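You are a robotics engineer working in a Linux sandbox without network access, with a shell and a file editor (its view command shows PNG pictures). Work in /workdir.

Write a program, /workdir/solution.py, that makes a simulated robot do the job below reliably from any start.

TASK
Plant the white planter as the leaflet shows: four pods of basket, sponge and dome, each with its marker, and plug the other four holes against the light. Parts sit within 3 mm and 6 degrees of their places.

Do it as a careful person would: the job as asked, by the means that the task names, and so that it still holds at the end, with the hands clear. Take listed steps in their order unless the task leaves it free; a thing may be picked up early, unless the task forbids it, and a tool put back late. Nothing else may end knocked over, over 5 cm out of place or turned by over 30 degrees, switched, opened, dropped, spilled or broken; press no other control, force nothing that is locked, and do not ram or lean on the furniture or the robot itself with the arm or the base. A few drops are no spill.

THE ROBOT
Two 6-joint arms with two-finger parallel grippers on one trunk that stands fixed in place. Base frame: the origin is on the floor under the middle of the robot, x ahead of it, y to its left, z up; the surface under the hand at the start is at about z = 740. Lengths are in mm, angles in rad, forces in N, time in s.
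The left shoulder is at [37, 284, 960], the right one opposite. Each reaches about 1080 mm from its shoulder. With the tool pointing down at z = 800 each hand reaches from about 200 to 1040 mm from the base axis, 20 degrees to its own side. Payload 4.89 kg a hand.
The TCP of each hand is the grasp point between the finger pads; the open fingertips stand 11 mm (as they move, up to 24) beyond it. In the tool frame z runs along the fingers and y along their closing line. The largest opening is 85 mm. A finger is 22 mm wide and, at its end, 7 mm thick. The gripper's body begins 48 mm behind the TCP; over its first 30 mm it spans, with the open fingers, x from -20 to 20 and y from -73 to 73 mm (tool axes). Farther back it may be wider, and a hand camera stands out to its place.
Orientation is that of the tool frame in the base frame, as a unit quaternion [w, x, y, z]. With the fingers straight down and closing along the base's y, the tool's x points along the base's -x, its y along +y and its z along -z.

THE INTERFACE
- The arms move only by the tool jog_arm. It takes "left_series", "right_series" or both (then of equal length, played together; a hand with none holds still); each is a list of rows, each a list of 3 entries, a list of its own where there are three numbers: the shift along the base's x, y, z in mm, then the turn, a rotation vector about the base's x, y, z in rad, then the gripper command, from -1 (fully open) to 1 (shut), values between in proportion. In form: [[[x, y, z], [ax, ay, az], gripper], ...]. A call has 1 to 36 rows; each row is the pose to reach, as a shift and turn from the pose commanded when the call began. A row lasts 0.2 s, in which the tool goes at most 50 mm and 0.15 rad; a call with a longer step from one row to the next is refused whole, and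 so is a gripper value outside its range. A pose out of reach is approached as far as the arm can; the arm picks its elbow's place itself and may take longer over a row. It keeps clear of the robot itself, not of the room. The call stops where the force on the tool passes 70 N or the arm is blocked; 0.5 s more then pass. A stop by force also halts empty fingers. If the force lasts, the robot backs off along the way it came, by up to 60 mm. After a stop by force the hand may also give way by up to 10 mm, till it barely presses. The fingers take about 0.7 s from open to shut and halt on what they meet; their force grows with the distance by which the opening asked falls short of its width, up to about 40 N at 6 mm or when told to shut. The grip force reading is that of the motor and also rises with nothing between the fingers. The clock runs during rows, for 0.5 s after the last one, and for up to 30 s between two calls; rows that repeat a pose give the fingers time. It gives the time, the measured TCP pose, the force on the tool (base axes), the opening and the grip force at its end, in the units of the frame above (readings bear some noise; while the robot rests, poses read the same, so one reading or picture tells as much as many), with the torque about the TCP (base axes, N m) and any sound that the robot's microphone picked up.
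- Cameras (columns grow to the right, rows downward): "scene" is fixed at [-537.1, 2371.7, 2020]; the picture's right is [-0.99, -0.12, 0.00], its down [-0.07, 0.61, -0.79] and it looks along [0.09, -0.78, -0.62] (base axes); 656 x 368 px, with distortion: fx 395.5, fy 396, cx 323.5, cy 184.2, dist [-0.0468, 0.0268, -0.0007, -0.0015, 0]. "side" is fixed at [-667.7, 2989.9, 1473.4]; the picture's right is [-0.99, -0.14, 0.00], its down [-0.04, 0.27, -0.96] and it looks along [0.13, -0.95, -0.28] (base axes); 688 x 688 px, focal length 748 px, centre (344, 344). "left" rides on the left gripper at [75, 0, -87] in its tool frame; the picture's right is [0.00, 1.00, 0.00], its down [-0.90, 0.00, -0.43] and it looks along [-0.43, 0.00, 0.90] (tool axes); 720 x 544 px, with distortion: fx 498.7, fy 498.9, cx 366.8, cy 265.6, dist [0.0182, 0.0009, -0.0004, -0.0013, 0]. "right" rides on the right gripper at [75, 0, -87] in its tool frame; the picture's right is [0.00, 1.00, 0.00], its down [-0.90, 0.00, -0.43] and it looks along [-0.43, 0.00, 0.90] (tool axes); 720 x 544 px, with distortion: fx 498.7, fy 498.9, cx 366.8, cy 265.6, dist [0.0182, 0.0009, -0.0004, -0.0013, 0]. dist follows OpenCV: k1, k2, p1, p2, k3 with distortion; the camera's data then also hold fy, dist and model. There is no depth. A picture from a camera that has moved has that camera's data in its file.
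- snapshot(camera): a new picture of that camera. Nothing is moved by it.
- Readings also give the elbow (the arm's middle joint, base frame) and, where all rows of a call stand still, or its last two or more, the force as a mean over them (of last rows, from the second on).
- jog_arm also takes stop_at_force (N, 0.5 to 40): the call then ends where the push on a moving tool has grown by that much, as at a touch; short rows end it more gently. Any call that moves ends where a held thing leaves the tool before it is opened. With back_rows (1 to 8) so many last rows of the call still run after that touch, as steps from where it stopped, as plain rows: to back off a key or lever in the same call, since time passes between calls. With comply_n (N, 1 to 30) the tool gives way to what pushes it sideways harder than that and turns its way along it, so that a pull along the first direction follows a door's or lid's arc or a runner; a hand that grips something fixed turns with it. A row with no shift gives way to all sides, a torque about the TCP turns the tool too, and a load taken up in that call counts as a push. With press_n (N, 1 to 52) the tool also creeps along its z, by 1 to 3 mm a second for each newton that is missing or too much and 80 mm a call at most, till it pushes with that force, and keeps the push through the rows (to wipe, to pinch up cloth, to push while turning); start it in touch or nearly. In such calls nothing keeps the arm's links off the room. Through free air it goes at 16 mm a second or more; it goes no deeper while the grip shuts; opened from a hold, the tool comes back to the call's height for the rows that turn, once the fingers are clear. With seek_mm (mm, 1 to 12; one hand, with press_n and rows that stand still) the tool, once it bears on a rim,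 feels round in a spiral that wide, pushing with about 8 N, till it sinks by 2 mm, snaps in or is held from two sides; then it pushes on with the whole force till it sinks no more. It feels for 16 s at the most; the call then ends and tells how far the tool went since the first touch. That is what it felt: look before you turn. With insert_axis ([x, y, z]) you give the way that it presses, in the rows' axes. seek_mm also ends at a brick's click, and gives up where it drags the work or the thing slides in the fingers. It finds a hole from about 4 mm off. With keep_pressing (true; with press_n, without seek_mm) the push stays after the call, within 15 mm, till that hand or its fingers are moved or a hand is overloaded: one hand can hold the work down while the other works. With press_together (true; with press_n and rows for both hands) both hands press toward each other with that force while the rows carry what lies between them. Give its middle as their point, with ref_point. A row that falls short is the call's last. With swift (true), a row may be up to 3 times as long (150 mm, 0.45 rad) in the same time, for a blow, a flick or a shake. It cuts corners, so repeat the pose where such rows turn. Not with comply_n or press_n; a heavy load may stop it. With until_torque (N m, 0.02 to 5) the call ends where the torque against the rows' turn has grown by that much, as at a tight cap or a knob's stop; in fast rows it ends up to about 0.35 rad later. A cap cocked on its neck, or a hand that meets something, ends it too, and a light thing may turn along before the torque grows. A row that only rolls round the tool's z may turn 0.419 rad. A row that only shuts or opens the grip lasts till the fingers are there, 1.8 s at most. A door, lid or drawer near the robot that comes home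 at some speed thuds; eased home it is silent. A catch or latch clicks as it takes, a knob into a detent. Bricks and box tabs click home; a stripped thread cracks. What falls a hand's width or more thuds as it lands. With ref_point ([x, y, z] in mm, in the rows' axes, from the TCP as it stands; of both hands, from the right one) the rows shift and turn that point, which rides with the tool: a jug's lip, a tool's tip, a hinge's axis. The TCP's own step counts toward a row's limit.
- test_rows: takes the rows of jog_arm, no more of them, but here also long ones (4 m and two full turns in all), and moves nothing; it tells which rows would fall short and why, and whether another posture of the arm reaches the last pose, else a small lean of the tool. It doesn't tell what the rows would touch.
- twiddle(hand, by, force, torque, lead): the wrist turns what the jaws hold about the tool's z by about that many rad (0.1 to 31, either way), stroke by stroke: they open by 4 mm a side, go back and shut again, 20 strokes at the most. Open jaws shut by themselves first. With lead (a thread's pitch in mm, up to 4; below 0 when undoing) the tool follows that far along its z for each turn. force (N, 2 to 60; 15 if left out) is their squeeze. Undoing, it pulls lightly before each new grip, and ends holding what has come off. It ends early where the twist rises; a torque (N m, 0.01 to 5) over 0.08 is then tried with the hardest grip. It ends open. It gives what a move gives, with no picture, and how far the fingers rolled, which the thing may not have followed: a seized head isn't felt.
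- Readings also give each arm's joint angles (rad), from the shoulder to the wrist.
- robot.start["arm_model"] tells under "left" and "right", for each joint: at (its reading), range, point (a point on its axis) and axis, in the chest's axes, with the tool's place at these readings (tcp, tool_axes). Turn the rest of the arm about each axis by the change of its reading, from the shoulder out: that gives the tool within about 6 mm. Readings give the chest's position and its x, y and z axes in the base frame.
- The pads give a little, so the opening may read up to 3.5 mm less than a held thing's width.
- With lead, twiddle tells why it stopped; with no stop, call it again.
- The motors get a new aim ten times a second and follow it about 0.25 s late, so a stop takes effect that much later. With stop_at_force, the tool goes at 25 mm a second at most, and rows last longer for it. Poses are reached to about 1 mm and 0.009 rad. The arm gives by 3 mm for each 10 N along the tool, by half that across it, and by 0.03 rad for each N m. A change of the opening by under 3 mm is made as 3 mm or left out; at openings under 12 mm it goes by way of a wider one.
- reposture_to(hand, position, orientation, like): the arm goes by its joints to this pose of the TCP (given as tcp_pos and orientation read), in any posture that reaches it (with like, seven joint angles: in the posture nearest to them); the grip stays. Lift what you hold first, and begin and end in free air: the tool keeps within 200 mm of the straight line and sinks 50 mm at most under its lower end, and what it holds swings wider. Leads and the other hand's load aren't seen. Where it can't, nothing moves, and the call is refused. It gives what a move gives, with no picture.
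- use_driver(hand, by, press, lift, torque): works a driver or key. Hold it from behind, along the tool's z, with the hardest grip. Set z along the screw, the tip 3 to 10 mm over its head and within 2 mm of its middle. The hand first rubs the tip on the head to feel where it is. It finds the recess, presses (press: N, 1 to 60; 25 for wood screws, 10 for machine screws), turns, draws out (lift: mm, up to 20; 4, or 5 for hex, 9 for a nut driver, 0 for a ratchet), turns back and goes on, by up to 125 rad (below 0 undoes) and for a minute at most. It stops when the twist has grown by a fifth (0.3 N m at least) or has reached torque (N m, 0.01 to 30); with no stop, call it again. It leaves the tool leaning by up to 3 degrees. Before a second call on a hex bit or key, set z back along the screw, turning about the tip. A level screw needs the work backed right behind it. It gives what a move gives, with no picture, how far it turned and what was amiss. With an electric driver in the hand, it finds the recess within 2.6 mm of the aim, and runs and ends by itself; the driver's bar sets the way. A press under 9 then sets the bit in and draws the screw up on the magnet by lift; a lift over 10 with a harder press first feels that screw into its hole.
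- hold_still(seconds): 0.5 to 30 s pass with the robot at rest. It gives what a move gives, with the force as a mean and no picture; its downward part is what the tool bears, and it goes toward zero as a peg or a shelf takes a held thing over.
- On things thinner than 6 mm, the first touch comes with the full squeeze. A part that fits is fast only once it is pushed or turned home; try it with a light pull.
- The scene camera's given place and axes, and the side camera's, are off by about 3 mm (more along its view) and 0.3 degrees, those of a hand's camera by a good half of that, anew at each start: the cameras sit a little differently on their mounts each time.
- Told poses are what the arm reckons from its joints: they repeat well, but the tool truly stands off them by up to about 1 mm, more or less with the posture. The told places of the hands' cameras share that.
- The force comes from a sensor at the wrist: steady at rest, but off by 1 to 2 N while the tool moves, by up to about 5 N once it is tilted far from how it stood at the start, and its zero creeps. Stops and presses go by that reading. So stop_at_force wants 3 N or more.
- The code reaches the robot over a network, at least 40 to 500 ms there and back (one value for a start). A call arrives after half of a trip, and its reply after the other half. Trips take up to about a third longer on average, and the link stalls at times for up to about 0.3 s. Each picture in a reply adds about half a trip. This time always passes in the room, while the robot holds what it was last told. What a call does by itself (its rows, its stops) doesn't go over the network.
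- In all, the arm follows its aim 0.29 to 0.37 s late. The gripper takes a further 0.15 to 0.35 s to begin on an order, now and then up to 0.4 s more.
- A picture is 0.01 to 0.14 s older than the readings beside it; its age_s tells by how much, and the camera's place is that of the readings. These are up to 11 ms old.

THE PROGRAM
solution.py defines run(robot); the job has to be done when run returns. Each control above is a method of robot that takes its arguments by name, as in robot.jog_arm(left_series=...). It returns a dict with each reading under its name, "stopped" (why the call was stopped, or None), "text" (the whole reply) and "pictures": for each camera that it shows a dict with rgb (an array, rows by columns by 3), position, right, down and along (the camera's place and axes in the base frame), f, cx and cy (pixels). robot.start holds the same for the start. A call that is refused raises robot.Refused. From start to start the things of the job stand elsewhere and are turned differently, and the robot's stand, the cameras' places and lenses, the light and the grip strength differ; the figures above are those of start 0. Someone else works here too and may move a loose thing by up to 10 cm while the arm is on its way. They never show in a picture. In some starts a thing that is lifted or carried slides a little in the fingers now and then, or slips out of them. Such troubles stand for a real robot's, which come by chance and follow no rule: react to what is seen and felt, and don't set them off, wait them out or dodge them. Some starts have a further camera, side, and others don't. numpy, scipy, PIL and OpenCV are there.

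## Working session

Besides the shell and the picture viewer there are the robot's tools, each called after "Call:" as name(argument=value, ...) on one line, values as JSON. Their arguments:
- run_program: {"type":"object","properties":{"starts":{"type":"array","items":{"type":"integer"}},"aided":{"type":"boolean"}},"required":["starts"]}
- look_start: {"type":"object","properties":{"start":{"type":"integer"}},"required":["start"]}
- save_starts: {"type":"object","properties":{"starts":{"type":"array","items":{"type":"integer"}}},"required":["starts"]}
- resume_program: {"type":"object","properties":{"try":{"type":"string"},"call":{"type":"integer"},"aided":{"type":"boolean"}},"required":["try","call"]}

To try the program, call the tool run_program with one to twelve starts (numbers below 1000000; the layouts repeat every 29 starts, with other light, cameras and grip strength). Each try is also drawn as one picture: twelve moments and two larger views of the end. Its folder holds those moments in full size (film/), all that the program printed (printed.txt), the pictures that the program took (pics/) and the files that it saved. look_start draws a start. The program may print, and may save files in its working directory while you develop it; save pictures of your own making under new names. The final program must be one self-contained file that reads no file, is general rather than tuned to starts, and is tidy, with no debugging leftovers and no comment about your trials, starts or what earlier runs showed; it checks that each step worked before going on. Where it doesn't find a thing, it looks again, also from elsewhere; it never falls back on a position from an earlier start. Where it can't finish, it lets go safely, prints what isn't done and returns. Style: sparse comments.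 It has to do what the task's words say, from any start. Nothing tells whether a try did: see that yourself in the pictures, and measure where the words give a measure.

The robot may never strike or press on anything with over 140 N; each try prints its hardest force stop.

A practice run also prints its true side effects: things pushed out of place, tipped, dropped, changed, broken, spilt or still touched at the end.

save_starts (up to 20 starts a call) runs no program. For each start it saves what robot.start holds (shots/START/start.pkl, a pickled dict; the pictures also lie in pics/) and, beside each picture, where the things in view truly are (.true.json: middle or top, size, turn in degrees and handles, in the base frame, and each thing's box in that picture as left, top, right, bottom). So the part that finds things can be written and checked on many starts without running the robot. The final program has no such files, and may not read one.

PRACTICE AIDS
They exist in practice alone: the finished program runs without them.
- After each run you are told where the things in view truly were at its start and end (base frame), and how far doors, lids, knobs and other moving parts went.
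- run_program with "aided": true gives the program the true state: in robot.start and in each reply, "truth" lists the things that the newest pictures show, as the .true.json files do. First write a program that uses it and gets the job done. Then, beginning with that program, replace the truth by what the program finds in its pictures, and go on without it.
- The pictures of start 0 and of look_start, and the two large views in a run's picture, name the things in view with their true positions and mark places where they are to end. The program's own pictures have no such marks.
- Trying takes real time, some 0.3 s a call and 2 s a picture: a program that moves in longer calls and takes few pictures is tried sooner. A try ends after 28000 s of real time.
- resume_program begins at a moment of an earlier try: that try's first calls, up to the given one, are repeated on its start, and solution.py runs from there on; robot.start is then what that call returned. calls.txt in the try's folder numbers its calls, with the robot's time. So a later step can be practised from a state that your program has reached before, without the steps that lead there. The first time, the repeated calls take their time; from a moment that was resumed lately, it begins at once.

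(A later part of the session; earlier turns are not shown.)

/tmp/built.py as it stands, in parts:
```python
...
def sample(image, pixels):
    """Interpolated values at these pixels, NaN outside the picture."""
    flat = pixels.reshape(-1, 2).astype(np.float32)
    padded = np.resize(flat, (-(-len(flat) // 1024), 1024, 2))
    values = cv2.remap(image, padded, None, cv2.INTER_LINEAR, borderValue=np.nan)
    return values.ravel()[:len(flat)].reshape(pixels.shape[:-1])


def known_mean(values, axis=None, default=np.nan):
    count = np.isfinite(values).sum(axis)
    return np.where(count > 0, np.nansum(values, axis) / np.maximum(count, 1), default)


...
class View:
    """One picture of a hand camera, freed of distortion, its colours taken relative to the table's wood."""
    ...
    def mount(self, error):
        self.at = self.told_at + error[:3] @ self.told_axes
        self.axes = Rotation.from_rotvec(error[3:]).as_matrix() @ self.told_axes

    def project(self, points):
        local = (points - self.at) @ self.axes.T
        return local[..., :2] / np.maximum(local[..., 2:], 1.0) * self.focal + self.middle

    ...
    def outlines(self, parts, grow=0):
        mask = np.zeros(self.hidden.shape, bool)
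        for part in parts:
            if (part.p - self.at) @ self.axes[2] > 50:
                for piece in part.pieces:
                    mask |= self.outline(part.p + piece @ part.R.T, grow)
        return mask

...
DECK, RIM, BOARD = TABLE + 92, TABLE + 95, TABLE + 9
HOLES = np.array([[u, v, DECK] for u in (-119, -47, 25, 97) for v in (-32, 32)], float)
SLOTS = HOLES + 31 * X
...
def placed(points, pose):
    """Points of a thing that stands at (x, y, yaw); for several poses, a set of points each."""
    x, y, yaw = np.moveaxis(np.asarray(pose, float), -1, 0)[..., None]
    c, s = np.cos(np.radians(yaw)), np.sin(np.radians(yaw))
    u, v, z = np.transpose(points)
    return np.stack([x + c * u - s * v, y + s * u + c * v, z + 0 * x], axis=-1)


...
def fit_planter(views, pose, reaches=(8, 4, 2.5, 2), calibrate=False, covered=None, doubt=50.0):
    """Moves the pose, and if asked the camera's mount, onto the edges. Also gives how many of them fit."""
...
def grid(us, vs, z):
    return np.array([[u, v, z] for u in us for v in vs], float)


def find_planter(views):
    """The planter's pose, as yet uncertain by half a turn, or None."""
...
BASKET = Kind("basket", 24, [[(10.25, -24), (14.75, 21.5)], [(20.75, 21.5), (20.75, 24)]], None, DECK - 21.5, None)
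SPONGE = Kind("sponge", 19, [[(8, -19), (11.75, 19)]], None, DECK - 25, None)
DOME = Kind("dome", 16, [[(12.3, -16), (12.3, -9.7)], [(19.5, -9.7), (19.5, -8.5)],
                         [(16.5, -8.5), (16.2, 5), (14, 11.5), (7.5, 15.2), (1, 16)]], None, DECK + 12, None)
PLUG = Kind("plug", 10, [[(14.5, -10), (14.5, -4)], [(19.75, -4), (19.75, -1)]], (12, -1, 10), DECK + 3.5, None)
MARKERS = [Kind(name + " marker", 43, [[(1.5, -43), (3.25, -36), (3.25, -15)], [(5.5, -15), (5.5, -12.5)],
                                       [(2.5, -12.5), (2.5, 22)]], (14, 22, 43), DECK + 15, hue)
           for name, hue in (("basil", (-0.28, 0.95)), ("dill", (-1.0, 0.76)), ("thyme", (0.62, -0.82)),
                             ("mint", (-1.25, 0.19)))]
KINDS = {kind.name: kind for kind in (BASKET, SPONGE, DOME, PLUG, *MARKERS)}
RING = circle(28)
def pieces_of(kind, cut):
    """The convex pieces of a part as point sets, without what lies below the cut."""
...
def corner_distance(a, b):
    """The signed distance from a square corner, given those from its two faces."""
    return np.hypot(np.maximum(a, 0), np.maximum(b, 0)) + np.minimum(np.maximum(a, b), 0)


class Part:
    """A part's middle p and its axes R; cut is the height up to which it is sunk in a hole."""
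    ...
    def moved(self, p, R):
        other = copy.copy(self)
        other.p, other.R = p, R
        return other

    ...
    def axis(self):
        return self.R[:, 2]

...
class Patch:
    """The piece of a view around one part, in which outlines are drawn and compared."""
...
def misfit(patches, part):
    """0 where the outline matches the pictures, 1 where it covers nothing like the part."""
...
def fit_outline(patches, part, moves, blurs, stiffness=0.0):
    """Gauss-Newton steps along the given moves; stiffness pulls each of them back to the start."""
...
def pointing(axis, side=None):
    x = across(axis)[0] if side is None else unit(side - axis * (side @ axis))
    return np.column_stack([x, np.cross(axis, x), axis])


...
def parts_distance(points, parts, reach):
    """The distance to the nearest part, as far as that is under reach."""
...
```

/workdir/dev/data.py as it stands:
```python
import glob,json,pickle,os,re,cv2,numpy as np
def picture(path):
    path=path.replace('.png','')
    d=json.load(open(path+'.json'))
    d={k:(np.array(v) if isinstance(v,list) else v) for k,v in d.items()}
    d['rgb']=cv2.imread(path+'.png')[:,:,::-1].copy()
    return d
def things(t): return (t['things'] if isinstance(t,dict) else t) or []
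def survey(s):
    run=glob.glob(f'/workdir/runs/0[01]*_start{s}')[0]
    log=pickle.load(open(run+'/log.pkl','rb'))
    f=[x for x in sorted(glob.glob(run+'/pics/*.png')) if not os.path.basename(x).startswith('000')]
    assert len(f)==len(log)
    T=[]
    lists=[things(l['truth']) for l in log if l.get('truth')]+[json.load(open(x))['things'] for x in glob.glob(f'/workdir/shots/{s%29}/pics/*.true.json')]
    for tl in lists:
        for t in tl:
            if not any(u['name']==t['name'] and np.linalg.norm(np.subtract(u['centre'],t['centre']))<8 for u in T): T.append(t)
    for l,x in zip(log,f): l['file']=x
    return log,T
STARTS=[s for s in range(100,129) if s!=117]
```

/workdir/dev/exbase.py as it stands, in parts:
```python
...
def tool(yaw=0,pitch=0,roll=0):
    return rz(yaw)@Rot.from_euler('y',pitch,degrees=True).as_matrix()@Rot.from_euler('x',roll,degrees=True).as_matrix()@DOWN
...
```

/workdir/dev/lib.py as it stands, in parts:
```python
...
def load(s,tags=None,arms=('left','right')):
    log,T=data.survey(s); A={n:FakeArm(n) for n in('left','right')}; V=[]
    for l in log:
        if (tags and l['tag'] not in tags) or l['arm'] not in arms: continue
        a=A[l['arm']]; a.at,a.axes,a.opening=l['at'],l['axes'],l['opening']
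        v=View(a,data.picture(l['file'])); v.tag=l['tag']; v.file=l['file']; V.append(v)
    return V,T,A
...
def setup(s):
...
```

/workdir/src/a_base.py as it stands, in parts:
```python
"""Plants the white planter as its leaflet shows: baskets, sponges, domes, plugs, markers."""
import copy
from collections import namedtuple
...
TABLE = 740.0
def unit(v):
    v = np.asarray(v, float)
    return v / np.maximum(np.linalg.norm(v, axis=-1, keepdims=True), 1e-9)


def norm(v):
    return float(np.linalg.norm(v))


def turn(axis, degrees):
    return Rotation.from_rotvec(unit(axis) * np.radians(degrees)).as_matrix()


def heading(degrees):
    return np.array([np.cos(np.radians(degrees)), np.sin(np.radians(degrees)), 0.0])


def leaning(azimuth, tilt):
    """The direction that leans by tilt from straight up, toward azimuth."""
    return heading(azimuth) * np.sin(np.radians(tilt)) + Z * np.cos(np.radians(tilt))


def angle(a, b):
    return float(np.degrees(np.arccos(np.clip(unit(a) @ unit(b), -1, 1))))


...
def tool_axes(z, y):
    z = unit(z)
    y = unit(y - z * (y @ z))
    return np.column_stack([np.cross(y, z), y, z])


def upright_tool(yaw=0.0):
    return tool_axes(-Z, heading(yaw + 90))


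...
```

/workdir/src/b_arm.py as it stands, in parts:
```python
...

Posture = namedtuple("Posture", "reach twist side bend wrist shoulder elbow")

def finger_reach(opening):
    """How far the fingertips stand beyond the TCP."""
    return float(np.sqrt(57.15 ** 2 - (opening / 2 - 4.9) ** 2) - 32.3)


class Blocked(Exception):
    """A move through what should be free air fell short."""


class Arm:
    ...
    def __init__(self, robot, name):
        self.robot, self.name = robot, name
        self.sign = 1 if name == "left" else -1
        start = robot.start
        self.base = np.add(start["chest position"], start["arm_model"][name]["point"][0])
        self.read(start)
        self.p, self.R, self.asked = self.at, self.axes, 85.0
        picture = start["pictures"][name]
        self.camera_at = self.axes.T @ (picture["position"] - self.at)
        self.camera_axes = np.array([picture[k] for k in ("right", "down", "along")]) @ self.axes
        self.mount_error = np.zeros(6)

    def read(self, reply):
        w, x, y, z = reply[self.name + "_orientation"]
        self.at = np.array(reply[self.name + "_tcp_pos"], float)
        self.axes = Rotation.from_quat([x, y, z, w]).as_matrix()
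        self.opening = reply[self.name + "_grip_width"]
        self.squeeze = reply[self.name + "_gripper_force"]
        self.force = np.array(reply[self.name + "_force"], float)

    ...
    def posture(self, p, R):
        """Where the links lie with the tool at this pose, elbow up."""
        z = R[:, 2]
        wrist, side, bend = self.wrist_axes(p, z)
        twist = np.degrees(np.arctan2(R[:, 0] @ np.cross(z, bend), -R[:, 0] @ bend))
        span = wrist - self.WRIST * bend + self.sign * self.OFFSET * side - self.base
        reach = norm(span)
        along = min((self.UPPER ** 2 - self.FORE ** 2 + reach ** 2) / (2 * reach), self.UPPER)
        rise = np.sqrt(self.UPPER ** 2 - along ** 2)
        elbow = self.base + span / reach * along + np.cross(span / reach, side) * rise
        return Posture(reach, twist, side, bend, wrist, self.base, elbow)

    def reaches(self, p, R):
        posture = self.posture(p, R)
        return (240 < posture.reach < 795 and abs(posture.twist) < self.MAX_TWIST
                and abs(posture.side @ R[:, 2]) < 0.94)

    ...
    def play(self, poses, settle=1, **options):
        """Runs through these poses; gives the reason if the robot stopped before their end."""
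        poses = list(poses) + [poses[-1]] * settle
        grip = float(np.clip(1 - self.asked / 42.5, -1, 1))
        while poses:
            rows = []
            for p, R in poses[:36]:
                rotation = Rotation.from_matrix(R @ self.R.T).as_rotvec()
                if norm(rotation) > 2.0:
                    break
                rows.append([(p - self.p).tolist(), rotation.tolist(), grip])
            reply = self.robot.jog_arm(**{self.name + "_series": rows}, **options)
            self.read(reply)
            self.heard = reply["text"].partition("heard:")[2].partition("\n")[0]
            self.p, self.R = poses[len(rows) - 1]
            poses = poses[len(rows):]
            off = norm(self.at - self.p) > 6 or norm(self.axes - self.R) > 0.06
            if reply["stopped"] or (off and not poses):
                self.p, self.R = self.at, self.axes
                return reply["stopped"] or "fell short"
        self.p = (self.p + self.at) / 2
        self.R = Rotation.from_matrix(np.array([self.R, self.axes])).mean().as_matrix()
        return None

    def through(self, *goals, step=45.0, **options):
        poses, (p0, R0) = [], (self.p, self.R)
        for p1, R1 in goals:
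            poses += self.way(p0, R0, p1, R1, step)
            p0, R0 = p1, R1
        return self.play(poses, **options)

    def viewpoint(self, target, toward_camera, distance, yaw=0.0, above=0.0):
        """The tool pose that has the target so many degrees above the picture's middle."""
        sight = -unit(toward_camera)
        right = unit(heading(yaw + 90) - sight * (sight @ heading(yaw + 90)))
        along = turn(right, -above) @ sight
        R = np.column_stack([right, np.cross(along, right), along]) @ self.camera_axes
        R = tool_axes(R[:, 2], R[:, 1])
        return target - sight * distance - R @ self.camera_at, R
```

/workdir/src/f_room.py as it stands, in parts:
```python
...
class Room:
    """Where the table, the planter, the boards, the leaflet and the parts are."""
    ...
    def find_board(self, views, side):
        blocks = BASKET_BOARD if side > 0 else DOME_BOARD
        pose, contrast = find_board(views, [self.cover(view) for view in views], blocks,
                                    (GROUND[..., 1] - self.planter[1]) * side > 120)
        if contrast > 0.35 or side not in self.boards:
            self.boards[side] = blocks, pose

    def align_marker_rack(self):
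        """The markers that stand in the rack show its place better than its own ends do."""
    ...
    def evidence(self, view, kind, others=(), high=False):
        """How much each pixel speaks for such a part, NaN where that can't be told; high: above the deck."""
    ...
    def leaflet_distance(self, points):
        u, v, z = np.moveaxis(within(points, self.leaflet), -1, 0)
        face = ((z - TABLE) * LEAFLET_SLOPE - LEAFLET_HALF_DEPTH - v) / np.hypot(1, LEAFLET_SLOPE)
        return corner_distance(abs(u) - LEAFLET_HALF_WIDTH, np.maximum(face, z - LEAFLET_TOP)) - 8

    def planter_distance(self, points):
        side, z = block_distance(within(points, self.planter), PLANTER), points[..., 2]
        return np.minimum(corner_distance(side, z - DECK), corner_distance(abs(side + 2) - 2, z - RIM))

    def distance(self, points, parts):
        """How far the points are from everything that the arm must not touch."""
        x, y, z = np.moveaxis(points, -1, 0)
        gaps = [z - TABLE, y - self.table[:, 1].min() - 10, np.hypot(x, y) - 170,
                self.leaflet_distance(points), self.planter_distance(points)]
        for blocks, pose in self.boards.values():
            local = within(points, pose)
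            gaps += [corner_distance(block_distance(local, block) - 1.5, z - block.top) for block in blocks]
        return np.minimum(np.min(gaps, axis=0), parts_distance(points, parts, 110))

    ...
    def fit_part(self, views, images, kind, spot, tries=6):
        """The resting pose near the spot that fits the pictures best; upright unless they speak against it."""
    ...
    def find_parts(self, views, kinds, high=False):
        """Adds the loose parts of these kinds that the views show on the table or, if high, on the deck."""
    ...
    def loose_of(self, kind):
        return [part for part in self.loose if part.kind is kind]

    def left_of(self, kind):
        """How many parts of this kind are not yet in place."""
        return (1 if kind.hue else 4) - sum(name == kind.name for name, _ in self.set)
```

```bash
cd /workdir && python - <<'EOF'
p='src/b_arm.py'; s=open(p).read()
s=s.replace('''class Blocked(Exception):
    """A move through what should be free air fell short."""
''','''class Setback(Exception):
    """A step did not work out and has to be tried afresh."""
''')
s=s.replace('''Posture = namedtuple("Posture", "reach twist side bend wrist shoulder elbow")''','''Posture = namedtuple("Posture", "reach twist side joints")''')
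s=s.replace('''        self.mount_error = np.zeros(6)
''','''        self.mount_error, self.wood, self.held = np.zeros(6), None, None
        self.rest = np.array([420.0, 420.0 * self.sign, 1120.0])
''')
s=s.replace('''        span = wrist - self.WRIST * bend + self.sign * self.OFFSET * side - self.base
''','''        knuckle = wrist - self.WRIST * bend
        span = knuckle + self.sign * self.OFFSET * side - self.base
''')
s=s.replace('''        return Posture(reach, twist, side, bend, wrist, self.base, elbow)''','''        end = self.base + span
        return Posture(reach, twist, side, np.array([wrist, knuckle, end, (end + elbow) / 2, elbow]))''')
s=s.replace('''np.cross(span / reach, side) * rise''','''np.cross(span / reach, side) * rise''')
s=s.replace('''            self.heard = reply["text"].partition("heard:")[2].partition("\\n")[0]
''','')
a=s.index('    def through(')
b=s.index('    def viewpoint(')
s=s[:a]+'''    def slide(self, shift, step, **options):
        """A straight move without turning."""
        n = int(norm(shift) / step) + 1
        return self.play([(self.p + shift * t / n, self.R) for t in range(1, n + 1)], **options)

    def home_in(self, p, R, step, **options):
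        """A short straight move to this pose, reckoned from where the tool truly is."""
        shift, rotation = p - self.at, Rotation.from_matrix(R @ self.axes.T).as_rotvec()
        n = int(max(norm(shift) / step, norm(rotation) / 0.07)) + 1
        early = np.minimum(np.arange(1, n + 1) / max(n / 2, 1), 1) if norm(rotation) < 0.03 else np.arange(1, n + 1) / n
        return self.play([(self.p + shift * [e, e, t / n], Rotation.from_rotvec(rotation * e).as_matrix() @ self.R)
                          for t, e in enumerate(early, 1)], **options)

    def set_opening(self, opening):
        if opening != self.asked:
            self.asked = opening
            self.play([(self.p, self.R)])

    def look(self):
        reply = self.robot.snapshot(camera=self.name)
        self.read(reply)
        return View(self, reply["pictures"][self.name])

    def carried(self, p, R):
        """The held part with the tool at this pose."""
        return self.held.moved(p + R @ self.held.p, R @ self.held.R)

'''+s[b:]
s=s.replace('''        early = np.minimum(np.arange(1, n + 1) / max(n / 2, 1), 1) if norm(rotation) < 0.03 else np.arange(1, n + 1) / n
        return self.play([(self.p + shift * [e, e, t / n], Rotation.from_rotvec(rotation * e).as_matrix() @ self.R)
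                          for t, e in enumerate(early, 1)], **options)
''','''        return self.play([(self.p + shift * t, Rotation.from_rotvec(rotation * t).as_matrix() @ self.R)
                          for t in np.arange(1, n + 1) / n], **options)
''')
open(p,'w').write(s)
p='src/f_room.py'; s=open(p).read()
s=s.replace("np.hypot(x, y) - 170,","corner_distance(np.hypot(x, y) - 130, z - 1100),")
open(p,'w').write(s)
EOF
cat > src/g_plan.py <<'EOF'
# ---------------------------------------------------------------- ways, viewpoints and grasps

JOINT_RADII = [66, 66, 72, 60, 78]
MAX_TOOL_TILT = 63.0


def hand_spheres(opening):
    """The gripper and its camera as spheres (x, y, z, radius) in the tool's frame."""
    inner, tip, link = opening / 2, finger_reach(opening), min(73, opening / 2 + 45)
    widths = (-11, -5.5, 0, 5.5, 11)
    half = [(x, y, tip - back, 0) for x in widths for y in (inner, inner + 7) for back in (0, 7, 16, 26, 36)]
    half += [(x, inner + 14.5, tip - back, 0) for x in widths for back in (7, 18, 30)]
    half += [(0, inner + 13, tip - 44, 15), (0, inner + 20, tip - 58, 19), (0, link - 19, -58, 24), (0, 22, -68, 24)]
    middle = [(0, 0, -104, 44), (0, 0, -140, 44), (0, 0, -180, 50), (52, 0, -97, 34), (76, 0, -95, 34)]
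    return np.vstack([half, np.multiply(half, [1, -1, 1, 1]), middle])


def clearance(room, arm, poses, opening, parts, held=None):
    """For each pose, the least distance of the arm, and of what it holds, from everything else."""
    hand = hand_spheres(opening)
    if held is not None:
        hand = np.vstack([hand, np.pad(held.points()[::2], ((0, 0), (0, 1)))])
    points = np.array([np.vstack([p + hand[:, :3] @ R.T, arm.posture(p, R).joints]) for p, R in poses])
    off = points - arm.rest * [1, -1, 1]
    other_arm = corner_distance(np.hypot(off[..., 0], off[..., 1]) - 95, -25 - off[..., 2])
    return (np.minimum(room.distance(points, parts), other_arm) - np.r_[hand[:, 3], JOINT_RADII]).min(axis=1)


def route(room, arm, p, R):
    """Poses that lead there, straight or over the top of things; None if there is no such way."""
    parts, start, goal = room.parts(), (arm.p, arm.R), (p, R)
    step = 45 if arm.held is None else 32

    def gaps(poses):
        return clearance(room, arm, poses, arm.opening, parts, arm.held)

    def fine(a, b, need):
        poses = arm.way(*a, *b, step=18)
        return all(arm.reaches(*pose) for pose in poses[1:]) and (gaps(poses) >= need(np.array([q for q, _ in poses]))).all()

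    first, last = gaps([start, goal])
    if fine(start, goal, lambda q: np.minimum(24, np.minimum(first + 0.2 * np.linalg.norm(q - arm.p, axis=1),
                                                             last + 0.2 * np.linalg.norm(q - p, axis=1)) - 2)):
        return arm.way(*start, *goal, step)
    for back, height in itertools.product((0, 70, 150), (830, 870, 910, 950, 1000, 1060, 1130)):
        up, over = (((q - back * unit((q - arm.base) * [1, 1, 0])) * [1, 1, 0] + max(q[2], height) * Z, axes)
                    for q, axes in (start, goal))
        if (min(gaps([up, over])) >= 22 and fine(start, up, lambda q: min(first, 10) - 3)
                and fine(over, goal, lambda q: min(last, 10) - 3) and fine(up, over, lambda q: 20)):
            legs = [arm.way(*a, *b, size) for a, b, size in ((start, up, 30), (up, over, step), (over, goal, 28))
                    if norm(a[0] - b[0]) + 100 * norm(a[1] - b[1]) > 0.5]
            return [pose for leg in legs for pose in leg + leg[-1:]][:-1]
    return None


def sight_gap(room, eye, target, parts):
    """How far the line of sight through the target, down to the table, keeps from what would hide or back it."""
    level = DECK if target[2] > DECK - 30 and room.level(target) == DECK else TABLE
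    end = eye + (target - eye) * (eye[2] - level) / max(eye[2] - target[2], 1)
    line = np.linspace(eye, end, 40)
    gap = np.minimum(room.leaflet_distance(line), parts_distance(line, parts, 70)).min()
    if level == TABLE:
        edge = min((end - room.table.min(axis=0))[:2].min(), (room.table.max(axis=0) - end)[:2].min())
        gap = min(gap, room.planter_distance(line).min(), edge)
    return gap


def viewpoints(room, arm, target, tilt, distance, azimuth=None, earlier=(), parts=None):
    """Tool poses for a look at the target, the best first: as near the wishes as may be, unlike earlier views."""
    now, options = arm.posture(arm.p, arm.R).twist, []
    for turned, lean, scale in itertools.product(range(0, 360, 20), (1, 0.7, 0.4, 0), (1, 1.3, 1.7)):
        toward = leaning(turned, tilt * lean)
        p, R = arm.viewpoint(target, toward, distance * scale, turned - 180, above=7)
        if arm.reaches(p, R):
            twist = arm.posture(p, R).twist
            cost = 3 * (1 - lean) + 2.5 * (scale - 1) + abs(twist - now) / 200 + (twist / 130) ** 2
            cost += sum(max(0, 1.3 * tilt - angle(toward, view.at - target)) / (0.3 * tilt) for view in earlier)
            if azimuth is not None:
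                cost += angle(heading(turned), heading(azimuth)) / 15
            if parts is not None:
                cost += np.clip(28 - sight_gap(room, target + toward * distance * scale, target, parts), 0, 45) / 9
            options.append((cost, p, R))
    for _, p, R in sorted(options, key=lambda option: option[0]):
        if clearance(room, arm, [(p, R)], arm.opening, room.parts())[0] > 26:
            yield p, R


# piece: the one that is gripped; height: where on the axis; depth: how far the fingertips should reach past that;
# asks: the openings that are asked in turn until the grip bites; fits: whether the part can be set in its place so.
Grip = namedtuple("Grip", "piece height width depth asks flat fits")
GRIPS = {"basket": [Grip(1, 22.75, 41.5, 9, [36], False, True), Grip(0, -14, 23, 8, [19], False, False)],
         "sponge": [Grip(0, 14, 23.5, 9, [20], False, True), Grip(0, -10, 19, 8, [15.5], False, False)],
         "dome": [Grip(2, 1.5, 33, 7.5, [37.5, 34.4, 31.3], False, True), Grip(1, -9, 39, 7, [37.5, 34.4], False, False)],
         "plug": [Grip(2, 6, 3, 4.9, [0], True, True), Grip(1, -2.5, 39.5, 6, [35], False, False)],
         "marker": [Grip(3, 34, 3, 9, [0], True, True), Grip(2, -2, 5, 4, [0], False, True)]}
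MAX_DROP = {"basket": 17, "sponge": 30, "dome": 2, "plug": 2, "marker": 12}
Plan = namedtuple("Plan", "cost grip p R opening site")


def family(kind):
    return kind.name.split()[-1]


@functools.cache
def grasps(name):
    """The tool poses, in the part's frame, at which the pads meet nothing but the gripped piece."""
    pieces, found = pieces_of(KINDS[name], -99), []
    for grip in GRIPS[family(KINDS[name])]:
        rest = np.vstack([np.zeros((0, 3))] + [piece for i, piece in enumerate(pieces) if i != grip.piece])
        tip = finger_reach(grip.width)
        for azimuth, lean in itertools.product((0, 180) if grip.flat else range(0, 360, 15), range(-180, 180, 10)):
            R = tool_axes(-leaning(azimuth, lean), heading(azimuth + 90))
            for aside, share in itertools.product((0, -5, 5, -8, 8), (1, 0.7, 0.45)):
                p = grip.height * Z - R @ [aside, 0, tip - share * grip.depth]
                x, y, z = ((rest - p) @ R).T
                if not ((abs(y) > grip.width / 2 - 0.5) & (abs(x) < 13) & (z < tip + 2) | (z < -44)).any():
                    cost = 2 * (1 - share) + (aside / 7) ** 2 + (0 if grip.fits else 1) + 2 * (grip.width == 5)
                    found.append((cost, grip, lean, p, R))
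    return found


def in_hand(part, p, R):
    """The part in the frame of a tool at this pose."""
    return Part(part.kind, (part.p - p) @ R, R.T @ part.R)


def release_opening(grip):
    return max(grip.width + 9, 16)


def plan_placing(room, arm, held, grip, sites, parts):
    """The best (cost, site, tool place, tool axes) for letting the held part go in one of the sites, or None."""
    kind, options = held.kind, []
    hand = hand_spheres(release_opening(grip))
    lowest = ((hand[:, :3] - held.p) @ held.axis - hand[:, 3]).min()
    drop = max(0, RIM + 1 - (kind.seat + lowest))
    if drop > MAX_DROP[family(kind)] or angle(held.axis, -Z) > MAX_TOOL_TILT:
        return None
    for site, yaw in itertools.product(sites, (0, 180) if kind.plate else range(0, 360, 15)):
        seated = room.seated(kind, site)
        R = turn(Z, yaw) @ seated.R @ held.R.T
        p = seated.p + drop * Z - R @ held.p
        if arm.reaches(p, R) and arm.reaches(p + 70 * Z, R):
            cost = drop / 25 + (arm.posture(p, R).twist / 110) ** 2 + 3 * (bool(kind.hue) and yaw == 180)
            options.append((cost + (R[:, 2] @ unit(arm.base - p) + 0.5) * 0.6, site, p, R))
    for option in sorted(options, key=lambda option: option[0]):
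        p, R = option[2:]
        gaps = clearance(room, arm, [(p, R), (p + 30 * Z, R), (p - 45 * R[:, 2], R)], release_opening(grip), parts)
        if gaps[0] > 0.5 and min(gaps[1:]) > 9:
            return option
    return None


def plan_grasp(room, arm, part, sites):
    """The best way to take the part so that it can be set in a site or, failing that, laid down better."""
    parts, placings, best, options = room.parts(but=part), {}, None, []
    if not part.kind.plate and part.tilt > 1:
        part = part.moved(part.p, pointing(part.axis, Z))
    for cost, grip, lean, p, R in grasps(part.kind.name):
        p, R = part.p + part.R @ p, part.R @ R
        tilt = np.degrees(np.arccos(np.clip(-R[2, 2], -1, 1)))
        if tilt < MAX_TOOL_TILT - 8:
            direct = grip.fits and abs(lean) < MAX_TOOL_TILT
            cost += (tilt / 45) ** 2 + 3 * R[2, 1] ** 2 + ((lean / 45) ** 2 if direct else 9 + abs(lean) / 30)
            options.append((cost + 0.25 * (1 + R[0, 0]), grip, lean, p, R, direct))
    for cost, grip, lean, p, R, direct in sorted(options, key=lambda option: option[0]):
        if best and cost > best.cost - 0.2:
            break
        back = p - 40 * R[:, 2]
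        if not (arm.reaches(p, R) and arm.reaches(back, R) and arm.reaches(p + 55 * Z, R)):
            continue
        cost += 0.3 * (arm.posture(p, R).twist / 110) ** 2
        site = None
        if direct:
            held = in_hand(part, p, R)
            key = (grip.height, lean, round(held.p[0]), round(held.p[2]), part.kind.plate and round(held.R[0, 0] + held.R[1, 0] / 3, 1))
            if key not in placings:
                placings[key] = plan_placing(room, arm, held, grip, sites, parts)
            cost, site = (cost + placings[key][0], placings[key][1]) if placings[key] else (cost + 9, None)
        for extra, opening in ((0, max(grip.width + 15, 24)), (0.8, max(grip.width + 9, 14))):
            if best and cost + extra > best.cost:
                break
            lower = finger_reach(grip.width) - finger_reach(opening)
            gaps = clearance(room, arm, [(p + (lower - d) * R[:, 2], R) for d in (0, 8, 20, 40)], opening, parts)
            total = cost + extra + max(0, 5 - gaps.min()) ** 2 / 5
            if gaps.min() > 0.2 and gaps[-1] > 5 and (best is None or total < best.cost):
                best = Plan(total, grip, p, R, opening, site)
    return best


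def inspection_poses(room, arm, R, then):
    """Tool places, the best first, at which the camera sees the held part against bare wood."""
    parts, options = room.parts(), []
    for dx, dy, z in itertools.product(range(-160, 161, 40), range(-160, 161, 40), (TABLE + 105, TABLE + 165)):
        p = np.array([arm.p[0] + dx, arm.p[1] + dy, z - (R @ arm.held.p)[2]])
        part = arm.carried(p, R)
        if arm.reaches(p, R) and room.level(part.p) < DECK:
            gap = sight_gap(room, p + R @ arm.camera_at, part.p, parts)
            options.append(((norm(p - arm.p) + norm(then - p)) / 150 + max(0, 55 - gap) / 14, p))
    for _, p in sorted(options, key=lambda option: option[0]):
        if clearance(room, arm, [(p, R)], arm.opening, parts, arm.held)[0] > 24:
            yield p, R


def resting_poses(room, arm):
    """Tool poses, the best first, for laying the held part in the open, upright or so that it is easier to take."""
    parts, kind = room.parts(), arm.held.kind
    spots = grid(np.arange(room.table[:, 0].min() + 50, 900, 30), arm.sign * np.arange(0, 540, 30), 0)
    spots[:, 2] = room.level(spots)
    space = np.minimum(parts_distance(spots + 15 * Z, parts, 110), room.leaflet_distance(spots + 60 * Z) / 1.5)
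    space = np.minimum(space, room.planter_distance(spots + 60 * Z) / 1.5)
    spot_costs = np.where((room.level(spots, 32) == room.level(spots, -32)) & (space > 40) & (spots[:, 2] <= BOARD),
                          np.linalg.norm(spots - arm.p, axis=1) / 300 + (110 - np.minimum(space, 110)) / 30, np.inf)
    options = []
    for pitch, yaw in itertools.product(np.arange(-60, 61, 4), range(-120, 121, 30)):
        R = turn(Z, yaw) @ turn(Y, pitch) @ upright_tool()
        part = arm.carried(np.zeros(3), R)
        if part.tilt < 3 and not kind.hue:
            cost = 0
        else:
            cost = 3 + (part.tilt / 20 if kind in (DOME, PLUG) else abs(part.tilt - 82) / 8) + 0.7 * part.axis[0]
        hand = hand_spheres(arm.opening)
        lowest = min(part.points()[:, 2].min() - 0.8, (hand[:, :3] @ R[2] - hand[:, 3]).min() - 2.5)
        if part.points()[:, 2].min() - lowest < 12:
            cost += (part.points()[:, 2].min() - lowest) / 5 + (yaw / 150) ** 2
            options += [(cost + spot_costs[i], spots[i] - [part.p[0], part.p[1], lowest], R)
                        for i in np.argsort(spot_costs)[:40]]
    for cost, p, R in sorted(options, key=lambda option: option[0]):
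        if np.isfinite(cost) and arm.reaches(p, R) and arm.reaches(p + 50 * Z, R):
            gaps = clearance(room, arm, [(p, R), (p + 20 * Z, R)], arm.opening + 14, parts)
            if gaps[0] > 1 and gaps[1] > 12:
                yield p, R
EOF
cat > src/h_job.py <<'EOF'
# ---------------------------------------------------------------- the job

class Job:
    def __init__(self, robot):
        self.left, self.right = Arm(robot, "left"), Arm(robot, "right")
        self.room, self.colours = None, {}

    # -------- moving and looking

    def go(self, arm, poses, tries=12):
        """Moves to the first of these poses that there is a free way to."""
        for p, R in itertools.islice(poses, tries):
            way = route(self.room, arm, p, R)
            if way:
                self.check(arm, arm.play(way, settle=2))
                return p, R
        raise Setback("there is no free way for the arm")

    def check(self, arm, stopped):
        if arm.held is not None and not self.holds(arm):
            raise Setback(f"the {arm.held.kind.name} slipped out of the fingers")
        if stopped:
            raise Setback(f"the arm stopped: {stopped}")

    def holds(self, arm):
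        return arm.opening > arm.asked + (1.2 if arm.asked == 0 else 0.35) and arm.squeeze > 1.2

    def park(self, arm):
        if norm(arm.p - arm.rest) > 20:
            self.go(arm, [(arm.rest, upright_tool())])

    def use(self, arm):
        self.park(self.right if arm is self.left else self.left)
        return arm

    def view(self, arm, target, tilt, distance, **wishes):
        arm.asked = 85.0 if clearance(self.room, arm, [(arm.p, arm.R)], 85, self.room.parts())[0] > 5 else arm.asked
        self.go(arm, viewpoints(self.room, arm, np.array(target, float), tilt, distance, **wishes))
        arm.set_opening(85.0)
        return arm.look()

    def overview(self, arm, y):
        """Two looks from high above, for which nothing about the table need be known."""
        views = []
        for x, tilt, distance in ((490, 5, 600), (780, 22, 640)):
            arm.play(arm.way(arm.p, arm.R, *arm.viewpoint(np.array([x, y, TABLE]), leaning(180, tilt), distance, 0, 8)))
            views.append(arm.look())
        arm.play(arm.way(arm.p, arm.R, arm.rest, upright_tool()))
        return views

    def survey(self):
        views = self.overview(self.right, -280) + self.overview(self.left, 230)
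        pose = find_planter(views)
        if pose is None:
            views += self.overview(self.left, 30)
            pose = find_planter(views)
        if pose is None:
            raise Setback("the planter was not found")
        self.room = Room(views, pose)
        for arm in (self.right, self.left):
            self.calibrate(self.use(arm))
            for view in views:
                view.mount(view.arm.mount_error)
            self.scan(arm, [view for view in views if view.arm is arm])

    def calibrate(self, arm):
        """Fixes the planter's pose, and how the camera sits on the hand, from three sides."""
        room = self.room
        middle = np.array([*room.planter[:2], DECK])
        views = [self.view(arm, middle, tilt, distance, azimuth=azimuth)
                 for azimuth, tilt, distance in ((180 + 80 * arm.sign, 18, 300), (180, 5, 280), (180 - 80 * arm.sign, 18, 300))]
        pose = max((fit_planter(views, room.planter + [0, 0, flip]) for flip in (0, 180)), key=lambda fit: fit[1])[0]
        room.planter, count = fit_planter(views, pose, (4, 2.5, 2, 2), calibrate=True)
        if count < 200:
            raise Setback("the planter's holes were not found")
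        self.read_rings(views)

    def read_rings(self, views):
        """Which slot has the ring of which marker's colour."""
        points = placed(np.vstack([slot + 6.7 * RING for slot in SLOTS]), self.room.planter)
        pale, green = (known_mean(np.array([sample(view.seen(getattr(view, name)), view.project(points))
                                            for view in views]).reshape(len(views), 8, -1), (0, 2), 0)
                       for name in ("pale", "green"))
        colours = np.column_stack([pale, green])
        ringed = np.argsort(-np.linalg.norm(colours - np.median(colours, axis=0), axis=1))[:4]
        hues = unit([marker.hue for marker in MARKERS])
        order = max(itertools.permutations(ringed), key=lambda slots: (unit(colours[list(slots)]) * hues).sum())
        self.colours = {marker.name: int(slot) for marker, slot in zip(MARKERS, order)}

    def scan(self, arm, views=()):
        """Finds the board and the loose parts on this arm's side anew."""
        room = self.room
        x, y, _ = room.boards[arm.sign][1]
        middle = (x, y - 20 * arm.sign, TABLE + 20)
        views = list(views) + [self.view(arm, middle, tilt, 470, azimuth=azimuth)
                               for azimuth, tilt in ((180 + 70 * arm.sign, 24), (180, 22), (180 - 70 * arm.sign, 16))]
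        room.find_board(views, arm.sign)
        room.loose = [part for part in room.loose if (part.p[1] - room.planter[1]) * arm.sign < 0]
        room.find_parts(views, [kind for kind in KINDS.values() if room.left_of(kind)])
        room.align_marker_rack()

    def examine(self, arm, part):
        """The part's pose from close by."""
        room, high, views, images = self.room, part.p[2] > DECK, [], []
        others = room.parts(but=part)
        for _ in range(3):
            views.append(self.view(arm, part.p, 45, 200, earlier=views, parts=others))
            images.append(room.evidence(views[-1], part.kind, others, high))
            if len(views) > 1:
                found = room.fit_part(views, images, part.kind, part.p)
                if found.misfit < 0.25:
                    break
        if found.misfit > 0.45:
            raise Setback(f"the {part.kind.name} is no longer where it was")
        found.failures = part.failures
        room.loose[room.loose.index(part)] = found
        return found

    # -------- taking a part

    def take(self, arm, part, plan):
        room, grip = self.room, plan.grip
        arm.set_opening(plan.opening)
        self.go(arm, [(plan.p - 40 * plan.R[:, 2], plan.R)])
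        view = arm.look()
        patch = [Patch(view, room.evidence(view, part.kind, room.parts(but=part), part.p[2] > DECK), part, 128)]
        seen = fit_outline(patch, part, np.eye(6)[:2], (2, 1.2, 0.8, 0.8), stiffness=1.0)
        if misfit(patch, seen) > 0.5 or norm(seen.p - part.p) > 5:
            raise Setback(f"the {part.kind.name} is no longer where it was")
        p = plan.p + seen.p - part.p
        self.check(arm, arm.home_in(p - 20 * plan.R[:, 2], plan.R, 8))
        if arm.home_in(p, plan.R, 3.5, stop_at_force=5):
            if norm(arm.at - p) > 4:
                raise Setback(f"the fingers met something on the way to the {part.kind.name}")
            arm.slide(0.5 * Z, 1)
        for ask in grip.asks:
            arm.set_opening(ask)
            if arm.squeeze > 2.5:
                break
        if not self.holds(arm) or abs(arm.opening - grip.width) > 7:
            raise Setback(f"the {part.kind.name} was not gripped")
        room.loose.remove(part)
        arm.held = in_hand(seen, arm.at, arm.axes)
        arm.held.failures = part.failures
        anchor = arm.held.p + grip.height * arm.held.axis
        arm.held.p[1] -= anchor[1]
        rises = np.cumsum([1, 2, 3, 4, 5, 6, 8, 10, 10, 6])
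        self.check(arm, arm.play([(arm.p + rise * Z, arm.R) for rise in rises]))

    def measure_held(self, arm, view, grip):
        """Where the part truly sits between the fingers."""
        room, (at, axes) = self.room, view.tool
        part = arm.carried(at, axes)
        patch = [Patch(view, room.evidence(view, part.kind, room.parts(), room.level(part.p) == DECK), part, 160)]
        swing = axes[:, 1] / 25
        moves = np.vstack([np.column_stack([axes.T, np.zeros((3, 3))]),
                           np.r_[np.cross(swing, -grip.height * part.axis), swing]])
        part = fit_outline(patch, part, moves, (2.5, 2, 1.2, 0.8, 0.6, 0.6), stiffness=np.array([0.3, 2, 0.12, 0.25]))
        held = in_hand(part, at, axes)
        held.failures, held.misfit = arm.held.failures, misfit(patch, part)
        return held

    # -------- putting it down

    def let_go(self, arm, opening):
        arm.held = None
        arm.set_opening(opening)
        arm.slide(-45 * arm.R[:, 2], 12)

    def insert(self, arm, grip, sites):
        room, kind = self.room, arm.held.kind
        for attempt in range(3):
            placing = plan_placing(room, arm, arm.held, grip, sites, room.parts())
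            if placing is None:
                return False
            self.go(arm, inspection_poses(room, arm, placing[3], placing[2]))
            arm.held = self.measure_held(arm, arm.look(), grip)
            placing = plan_placing(room, arm, arm.held, grip, sites, room.parts())
            if placing is None:
                return False
            _, site, p, R = placing
            entry = RIM + kind.half - arm.carried(p, R).p[2]
            self.go(arm, [(p + (entry + 20) * Z, R)])

            view = arm.look()
            covered = view.outlines(room.parts() + [arm.carried(*view.tool)], grow=5)
            pose, count = fit_planter([view], room.planter, (4, 2.5, 2), covered=[covered], doubt=1.0)
            local = (SLOTS if kind.hue else HOLES)[[site]]
            p = p + placed(local, pose)[0] - placed(local, room.planter)[0]
            self.check(arm, arm.home_in(p + (entry + 2) * Z, R, 6, settle=2))
            stopped = arm.home_in(p, R, 4 if kind in (BASKET, SPONGE) else 3 if kind.hue else 1.5, stop_at_force=4)
            self.check(arm, None)
            if not stopped or arm.at[2] - p[2] < min(0.4 * entry, 8):
                room.set.add((kind.name, site))
                self.let_go(arm, release_opening(grip))
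                return True
            self.check(arm, arm.slide((p[2] + entry + 20 - arm.p[2]) * Z, 8))
        raise Setback(f"the {kind.name} did not go into its hole")

    def lay_down(self, arm):
        """Puts the held part on a free spot, from where it can be taken afresh."""
        p, R = self.go(arm, ((p + 25 * Z, R) for p, R in resting_poses(self.room, arm)))
        arm.home_in(p - 25 * Z, R, 3, stop_at_force=4)
        part = arm.carried(arm.at, arm.axes)
        part.failures += 1
        self.room.loose.append(part)
        self.let_go(arm, arm.opening + 14)

    # -------- the steps

    def bring(self, kind, sites):
        room = self.room
        if not room.loose_of(kind):
            raise Setback(f"no loose {kind.name} is in sight")
        part = min(room.loose_of(kind), key=lambda part: 3 * part.failures + part.tilt / 60 + part.p[0] / 1000)
        part.failures += 1
        arm = self.use(self.left if part.p[1] > room.planter[1] else self.right)
        part = self.examine(arm, part)
        plan = plan_grasp(room, arm, part, sites)
        if plan is None:
            raise Setback(f"there is no way to take the {kind.name}")
        self.take(arm, part, plan)
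        if plan.site is None or not self.insert(arm, plan.grip, sites):
            self.lay_down(arm)

    def recover(self):
        for arm in (self.left, self.right):
            if norm(arm.p - arm.rest) > 20:
                if arm.held is not None and self.holds(arm):
                    self.lay_down(arm)
                else:
                    self.let_go(arm, max(arm.asked, arm.opening + 12))
                self.scan(arm)

    def fill(self, kind, sites):
        for _ in range(3 * len(sites) + 3):
            empty = [site for site in sites if (kind.name, site) not in self.room.set]
            if not empty:
                break
            try:
                self.bring(kind, empty)
            except Setback as setback:
                print("Trying again:", setback)
                self.recover()

    def inspect(self, arm):
        middle = np.array([*self.room.planter[:2], DECK])
        return [self.view(self.use(arm), middle, 33, 300, azimuth=azimuth) for azimuth in (130, 230)]

    def plant(self):
        self.survey()
        pods = sorted(self.colours.values())
        for kind in (BASKET, SPONGE, DOME):
            self.fill(kind, pods)
            self.inspect(self.right if kind is DOME else self.left)
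        self.fill(PLUG, [site for site in range(8) if site not in pods])
        self.inspect(self.right)
        for marker in MARKERS:
            self.fill(marker, [self.colours[marker.name]])
        self.inspect(self.right)
        self.park(self.right)


def run(robot):
    Job(robot).plant()
EOF
sed -i 's/^import copy$/import copy\nimport functools\nimport itertools/' src/a_base.py
cat > src/z_dev.py <<'EOF'
# ======== DEV HOOKS (not in the final program)
import pickle as _pk, time as _tm, traceback as _tb
_LOG=[]; _T0=_tm.time(); _STATE={'n':0,'truth':None,'t':0}
class _Rec:
    def __init__(s,r): s.r=r; s.start=r.start; s.Refused=r.Refused; _LOG.append(('start',None,s.slim(r.start)))
    def slim(s,o):
        o=dict(o); o['pictures']={k:{a:b for a,b in v.items() if a!='rgb'} for k,v in (o.get('pictures') or {}).items()}; return o
    def __getattr__(s,n):
        f=getattr(s.r,n)
        def g(**k):
            o=f(**k); _STATE['n']+=1; _STATE['t']=o.get('time',0); _LOG.append((n,k,s.slim(o)))
            if o.get('truth'): _STATE['truth']=o['truth']
            if o.get('stopped'): _p('   stopped:',o['stopped'][:90])
            if 'heard' in o['text']: _p('   heard:',o['text'].partition('heard:')[2].partition('\n')[0])
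            return o
        return g
def _p(*a): print('[%d %.0f]'%(_STATE['n'],_STATE['t']),*a)
def _d(q): return '%s %s t%.0f az%.0f m%.2f%s'%(q.kind.name[:6],q.p.round(1).tolist(),q.tilt,np.degrees(np.arctan2(q.axis[1],q.axis[0])),q.misfit,' sunk' if q.cut>-99 else '')
def _tr(q):
    T=_STATE['truth']
    if not T: return ''
    T=T['things'] if isinstance(T,dict) else T
    c=[t for t in T if q.kind.name.split()[0] in t['name'] and 'board' not in t['name']]
    if not c: return ''
    t=min(c,key=lambda t:norm(q.p-t['centre'])); return ' | true d%s t%d y%d'%((q.p-t['centre']).round(1).tolist(),t['tilt'],t['yaw'])
def _wrap(o,n,after):
    f=getattr(o,n) if not isinstance(o,dict) else o[n]
    def g(*a,**k):
        t=_tm.time(); r=f(*a,**k)
        try: after(r,_tm.time()-t,*a,**k)
        except Exception: _tb.print_exc()
        return r
    if isinstance(o,dict): o[n]=g
    else: setattr(o,n,g)
_G=globals()
_wrap(Job,'examine',lambda r,t,*a:_p('examine',_d(r),_tr(r)))
_wrap(Job,'scan',lambda r,t,j,arm,*a:_p('scan',arm.name,j.room.boards[arm.sign][1].round(),' '.join('%s(%d,%d t%d m%.2f)'%(q.kind.name[:4],q.p[0],q.p[1],q.tilt,q.misfit) for q in j.room.loose if (q.p[1]-j.room.planter[1])*arm.sign>0)))
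_wrap(Job,'calibrate',lambda r,t,j,arm:_p('calibrate',j.room.planter.round(1),arm.mount_error[:3].round(1),j.colours.values()))
_wrap(_G,'plan_grasp',lambda r,t,room,arm,part,*a:_p('plan',r and 'c%.1f w%s open%d tool tilt %.0f lean %.0f twist %.0f site %s'%(r.cost,r.grip.width,r.opening,angle(r.R[:,2],-Z),angle(r.R[:,2],-part.axis),arm.posture(r.p,r.R).twist,r.site),'%.1fs'%t))
_wrap(Job,'take',lambda r,t,j,arm,part,plan:_p('took ask%.1f w%.1f f%.1f'%(arm.asked,arm.opening,arm.squeeze),arm.held.p.round(1)))
_wrap(Job,'measure_held',lambda r,t,j,arm,view,grip:_p('held',(r.p-arm.held.p).round(1),'rot%.1f m%.2f'%(angle(r.axis,arm.held.axis),r.misfit),_tr(r.moved(view.tool[0]+view.tool[1]@r.p,r.R))))
_wrap(_G,'fit_planter',lambda r,t,views,pose,*a,**k:k.get('doubt') and _p('deck',(r[0]-pose).round(2),r[1]))
_f=Job.let_go
def _lg(j,arm,opening):
    if arm.held is not None: _p('release',_d(arm.carried(arm.at,arm.axes)),'F',arm.force.round(1).tolist(),'w%.1f'%arm.opening)
    _f(j,arm,opening)
Job.let_go=_lg
_run=run
def run(robot):
    try: _run(_Rec(robot))
    except Exception: _tb.print_exc(file=__import__('sys').stdout)
    finally:
        if not getattr(robot,'replay',0): _pk.dump(_LOG,open('log.pkl','wb'))
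        _p('end real %.0fs cpu %.0fs'%(_tm.time()-_T0,_tm.process_time()))
EOF
cat > build.sh <<'EOF'
#!/bin/bash
# build.sh [final]
cd /workdir
python - "$1" <<'PY'
import glob,sys
fs=sorted(glob.glob('src/[a-y]_*.py'))+([] if sys.argv[1]=='final' else ['src/z_dev.py'])
open('solution.py','w').write('\n\n\n'.join(open(f).read().strip('\n') for f in fs)+'\n')
PY
python -m py_compile solution.py && wc -l solution.py
EOF
chmod +x build.sh; ./build.sh; python -m pyflakes solution.py 2>&1 | head
cd dev; cat > t11.py <<'EOF'
from lib import *
import pickle
class R0: pass
for s in map(int,sys.argv[1:]):
    V,T,A,room=setup(s); r=R0(); r.start=pickle.load(open(f'/workdir/shots/{s%29}/start.pkl','rb'))
    arms={1:Arm(r,'left'),-1:Arm(r,'right')}
    for k in(1,-1): room.find_parts([v for v in V if v.arm.sign==k and v.tag in('side','over0')],list(KINDS.values()))
    for part in room.loose:
        arm=arms[1 if part.p[1]>room.planter[1] else -1]; t=time.time()
        vp=next(viewpoints(room,arm,part.p,45,200,parts=room.parts(but=part)),None); t1=time.time()-t; t=time.time()
        p=plan_grasp(room,arm,part,[0,3,4,7] if not part.kind.hue else [[0,3,4,7][MARKERS.index(part.kind)]]); t2=time.time()-t; t=time.time()
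        w=p and route(room,arm,p.p-40*p.R[:,2],p.R)
        print(s,part.kind.name[:6],part.p.round(),'t%d'%part.tilt,'view',vp and vp[0].round(),'%.1fs'%t1,'|',p and 'c%.1f w%s o%d tilt%.0f lean%.0f tw%.0f site %s'%(p.cost,p.grip.width,p.opening,angle(p.R[:,2],-Z),angle(p.R[:,2],-part.axis),arm.posture(p.p,p.R).twist,p.site),'%.1fs'%t2,'route',w and len(w),'%.1fs'%(time.time()-t))
EOF
python t11.py 104
```

```text
1489 solution.py
python3.13: No module named pyflakes
104 dome [ 616. -144.  762.] t40 view [ 589. -167.  858.] 0.2s | c2.1 w33 o48 tilt10 lean40 tw16 site 4 3.7s route 7 0.0s
104 basket [830. 189. 757.] t77 view [813. 219. 854.] 0.1s | c12.5 w41.5 o56 tilt12 lean90 tw-84 site None 6.5s route 17 0.0s
104 basket [757. 188. 758.] t77 view [740. 219. 855.] 0.1s | c13.0 w41.5 o56 tilt12 lean90 tw-83 site None 7.0s route 17 0.0s
104 basket [574. 214. 774.] t2 view [539. 214. 871.] 0.2s | c0.6 w41.5 o56 tilt2 lean0 tw6 site 0 0.6s route 5 0.0s
104 basket [687. 296. 773.] t0 view [652. 296. 869.] 0.2s | c0.6 w41.5 o56 tilt0 lean0 tw-1 site 0 0.6s route 5 0.0s
104 sponge [559. 389. 749.] t85 view [526. 377. 845.] 0.2s | c5.6 w23.5 o38 tilt45 lean40 tw51 site 0 4.0s route 16 0.0s
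104 sponge [816. 326. 768.] t0 view [781. 326. 864.] 0.2s | c1.2 w23.5 o38 tilt0 lean0 tw-3 site 0 1.5s route 7 0.0s
104 sponge [704. 359. 768.] t0 view [671. 347. 864.] 0.2s | c1.2 w23.5 o38 tilt0 lean0 tw-7 site 0 1.1s route 6 0.0s
104 sponge [648. 371. 759.] t0 view [615. 359. 855.] 0.2s | c1.5 w23.5 o38 tilt0 lean0 tw67 site 0 2.6s route 10 0.0s
104 basil  [ 594. -385.  794.] t0 view [ 561. -374.  890.] 0.2s | c0.9 w3 o24 tilt0 lean0 tw-83 site 0 0.5s route 14 0.0s
104 dill m [ 666. -390.  794.] t0 view [ 639. -368.  890.] 0.3s | c1.0 w3 o24 tilt0 lean0 tw96 site 3 0.5s route 15 0.0s
104 thyme  [ 738. -394.  794.] t0 view [ 711. -372.  890.] 0.3s | c1.0 w3 o24 tilt0 lean0 tw-85 site 4 0.5s route 13 0.0s
104 mint m [ 810. -399.  794.] t0 view [ 782. -377.  890.] 0.2s | c1.2 w3 o24 tilt10 lean10 tw93 site 7 0.6s route 15 0.0s
104 plug [ 670. -323.  759.] t0 view [ 643. -301.  855.] 0.3s | c0.7 w3 o24 tilt0 lean0 tw-63 site 0 0.6s route 9 0.0s
104 dome [ 747. -255.  765.] t0 view [ 712. -255.  861.] 0.3s | c0.2 w33 o48 tilt0 lean0 tw-3 site 4 0.3s route 8 0.0s
104 dome [ 819. -259.  765.] t0 view [ 784. -260.  861.] 0.3s | c0.2 w33 o48 tilt0 lean0 tw-2 site 4 0.3s route 11 0.0s
104 plug [ 816. -333.  758.] t10 view [ 788. -311.  854.] 0.3s | c3.7 w3 o14 tilt20 lean30 tw-13 site 0 0.7s route 9 0.0s
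104 dome [ 675. -250.  765.] t0 view [ 640. -251.  861.] 0.3s | c0.2 w33 o48 tilt0 lean0 tw-3 site 4 0.3s route 7 0.0s
104 plug [ 742. -328.  759.] t0 view [ 715. -306.  855.] 0.4s | c0.6 w3 o24 tilt0 lean0 tw-37 site 0 0.2s route 8 0.0s
104 plug [ 575. -276.  759.] t0 view [ 540. -277.  855.] 0.2s | c0.5 w3 o24 tilt0 lean0 tw33 site 0 0.2s route 6 0.0s
```

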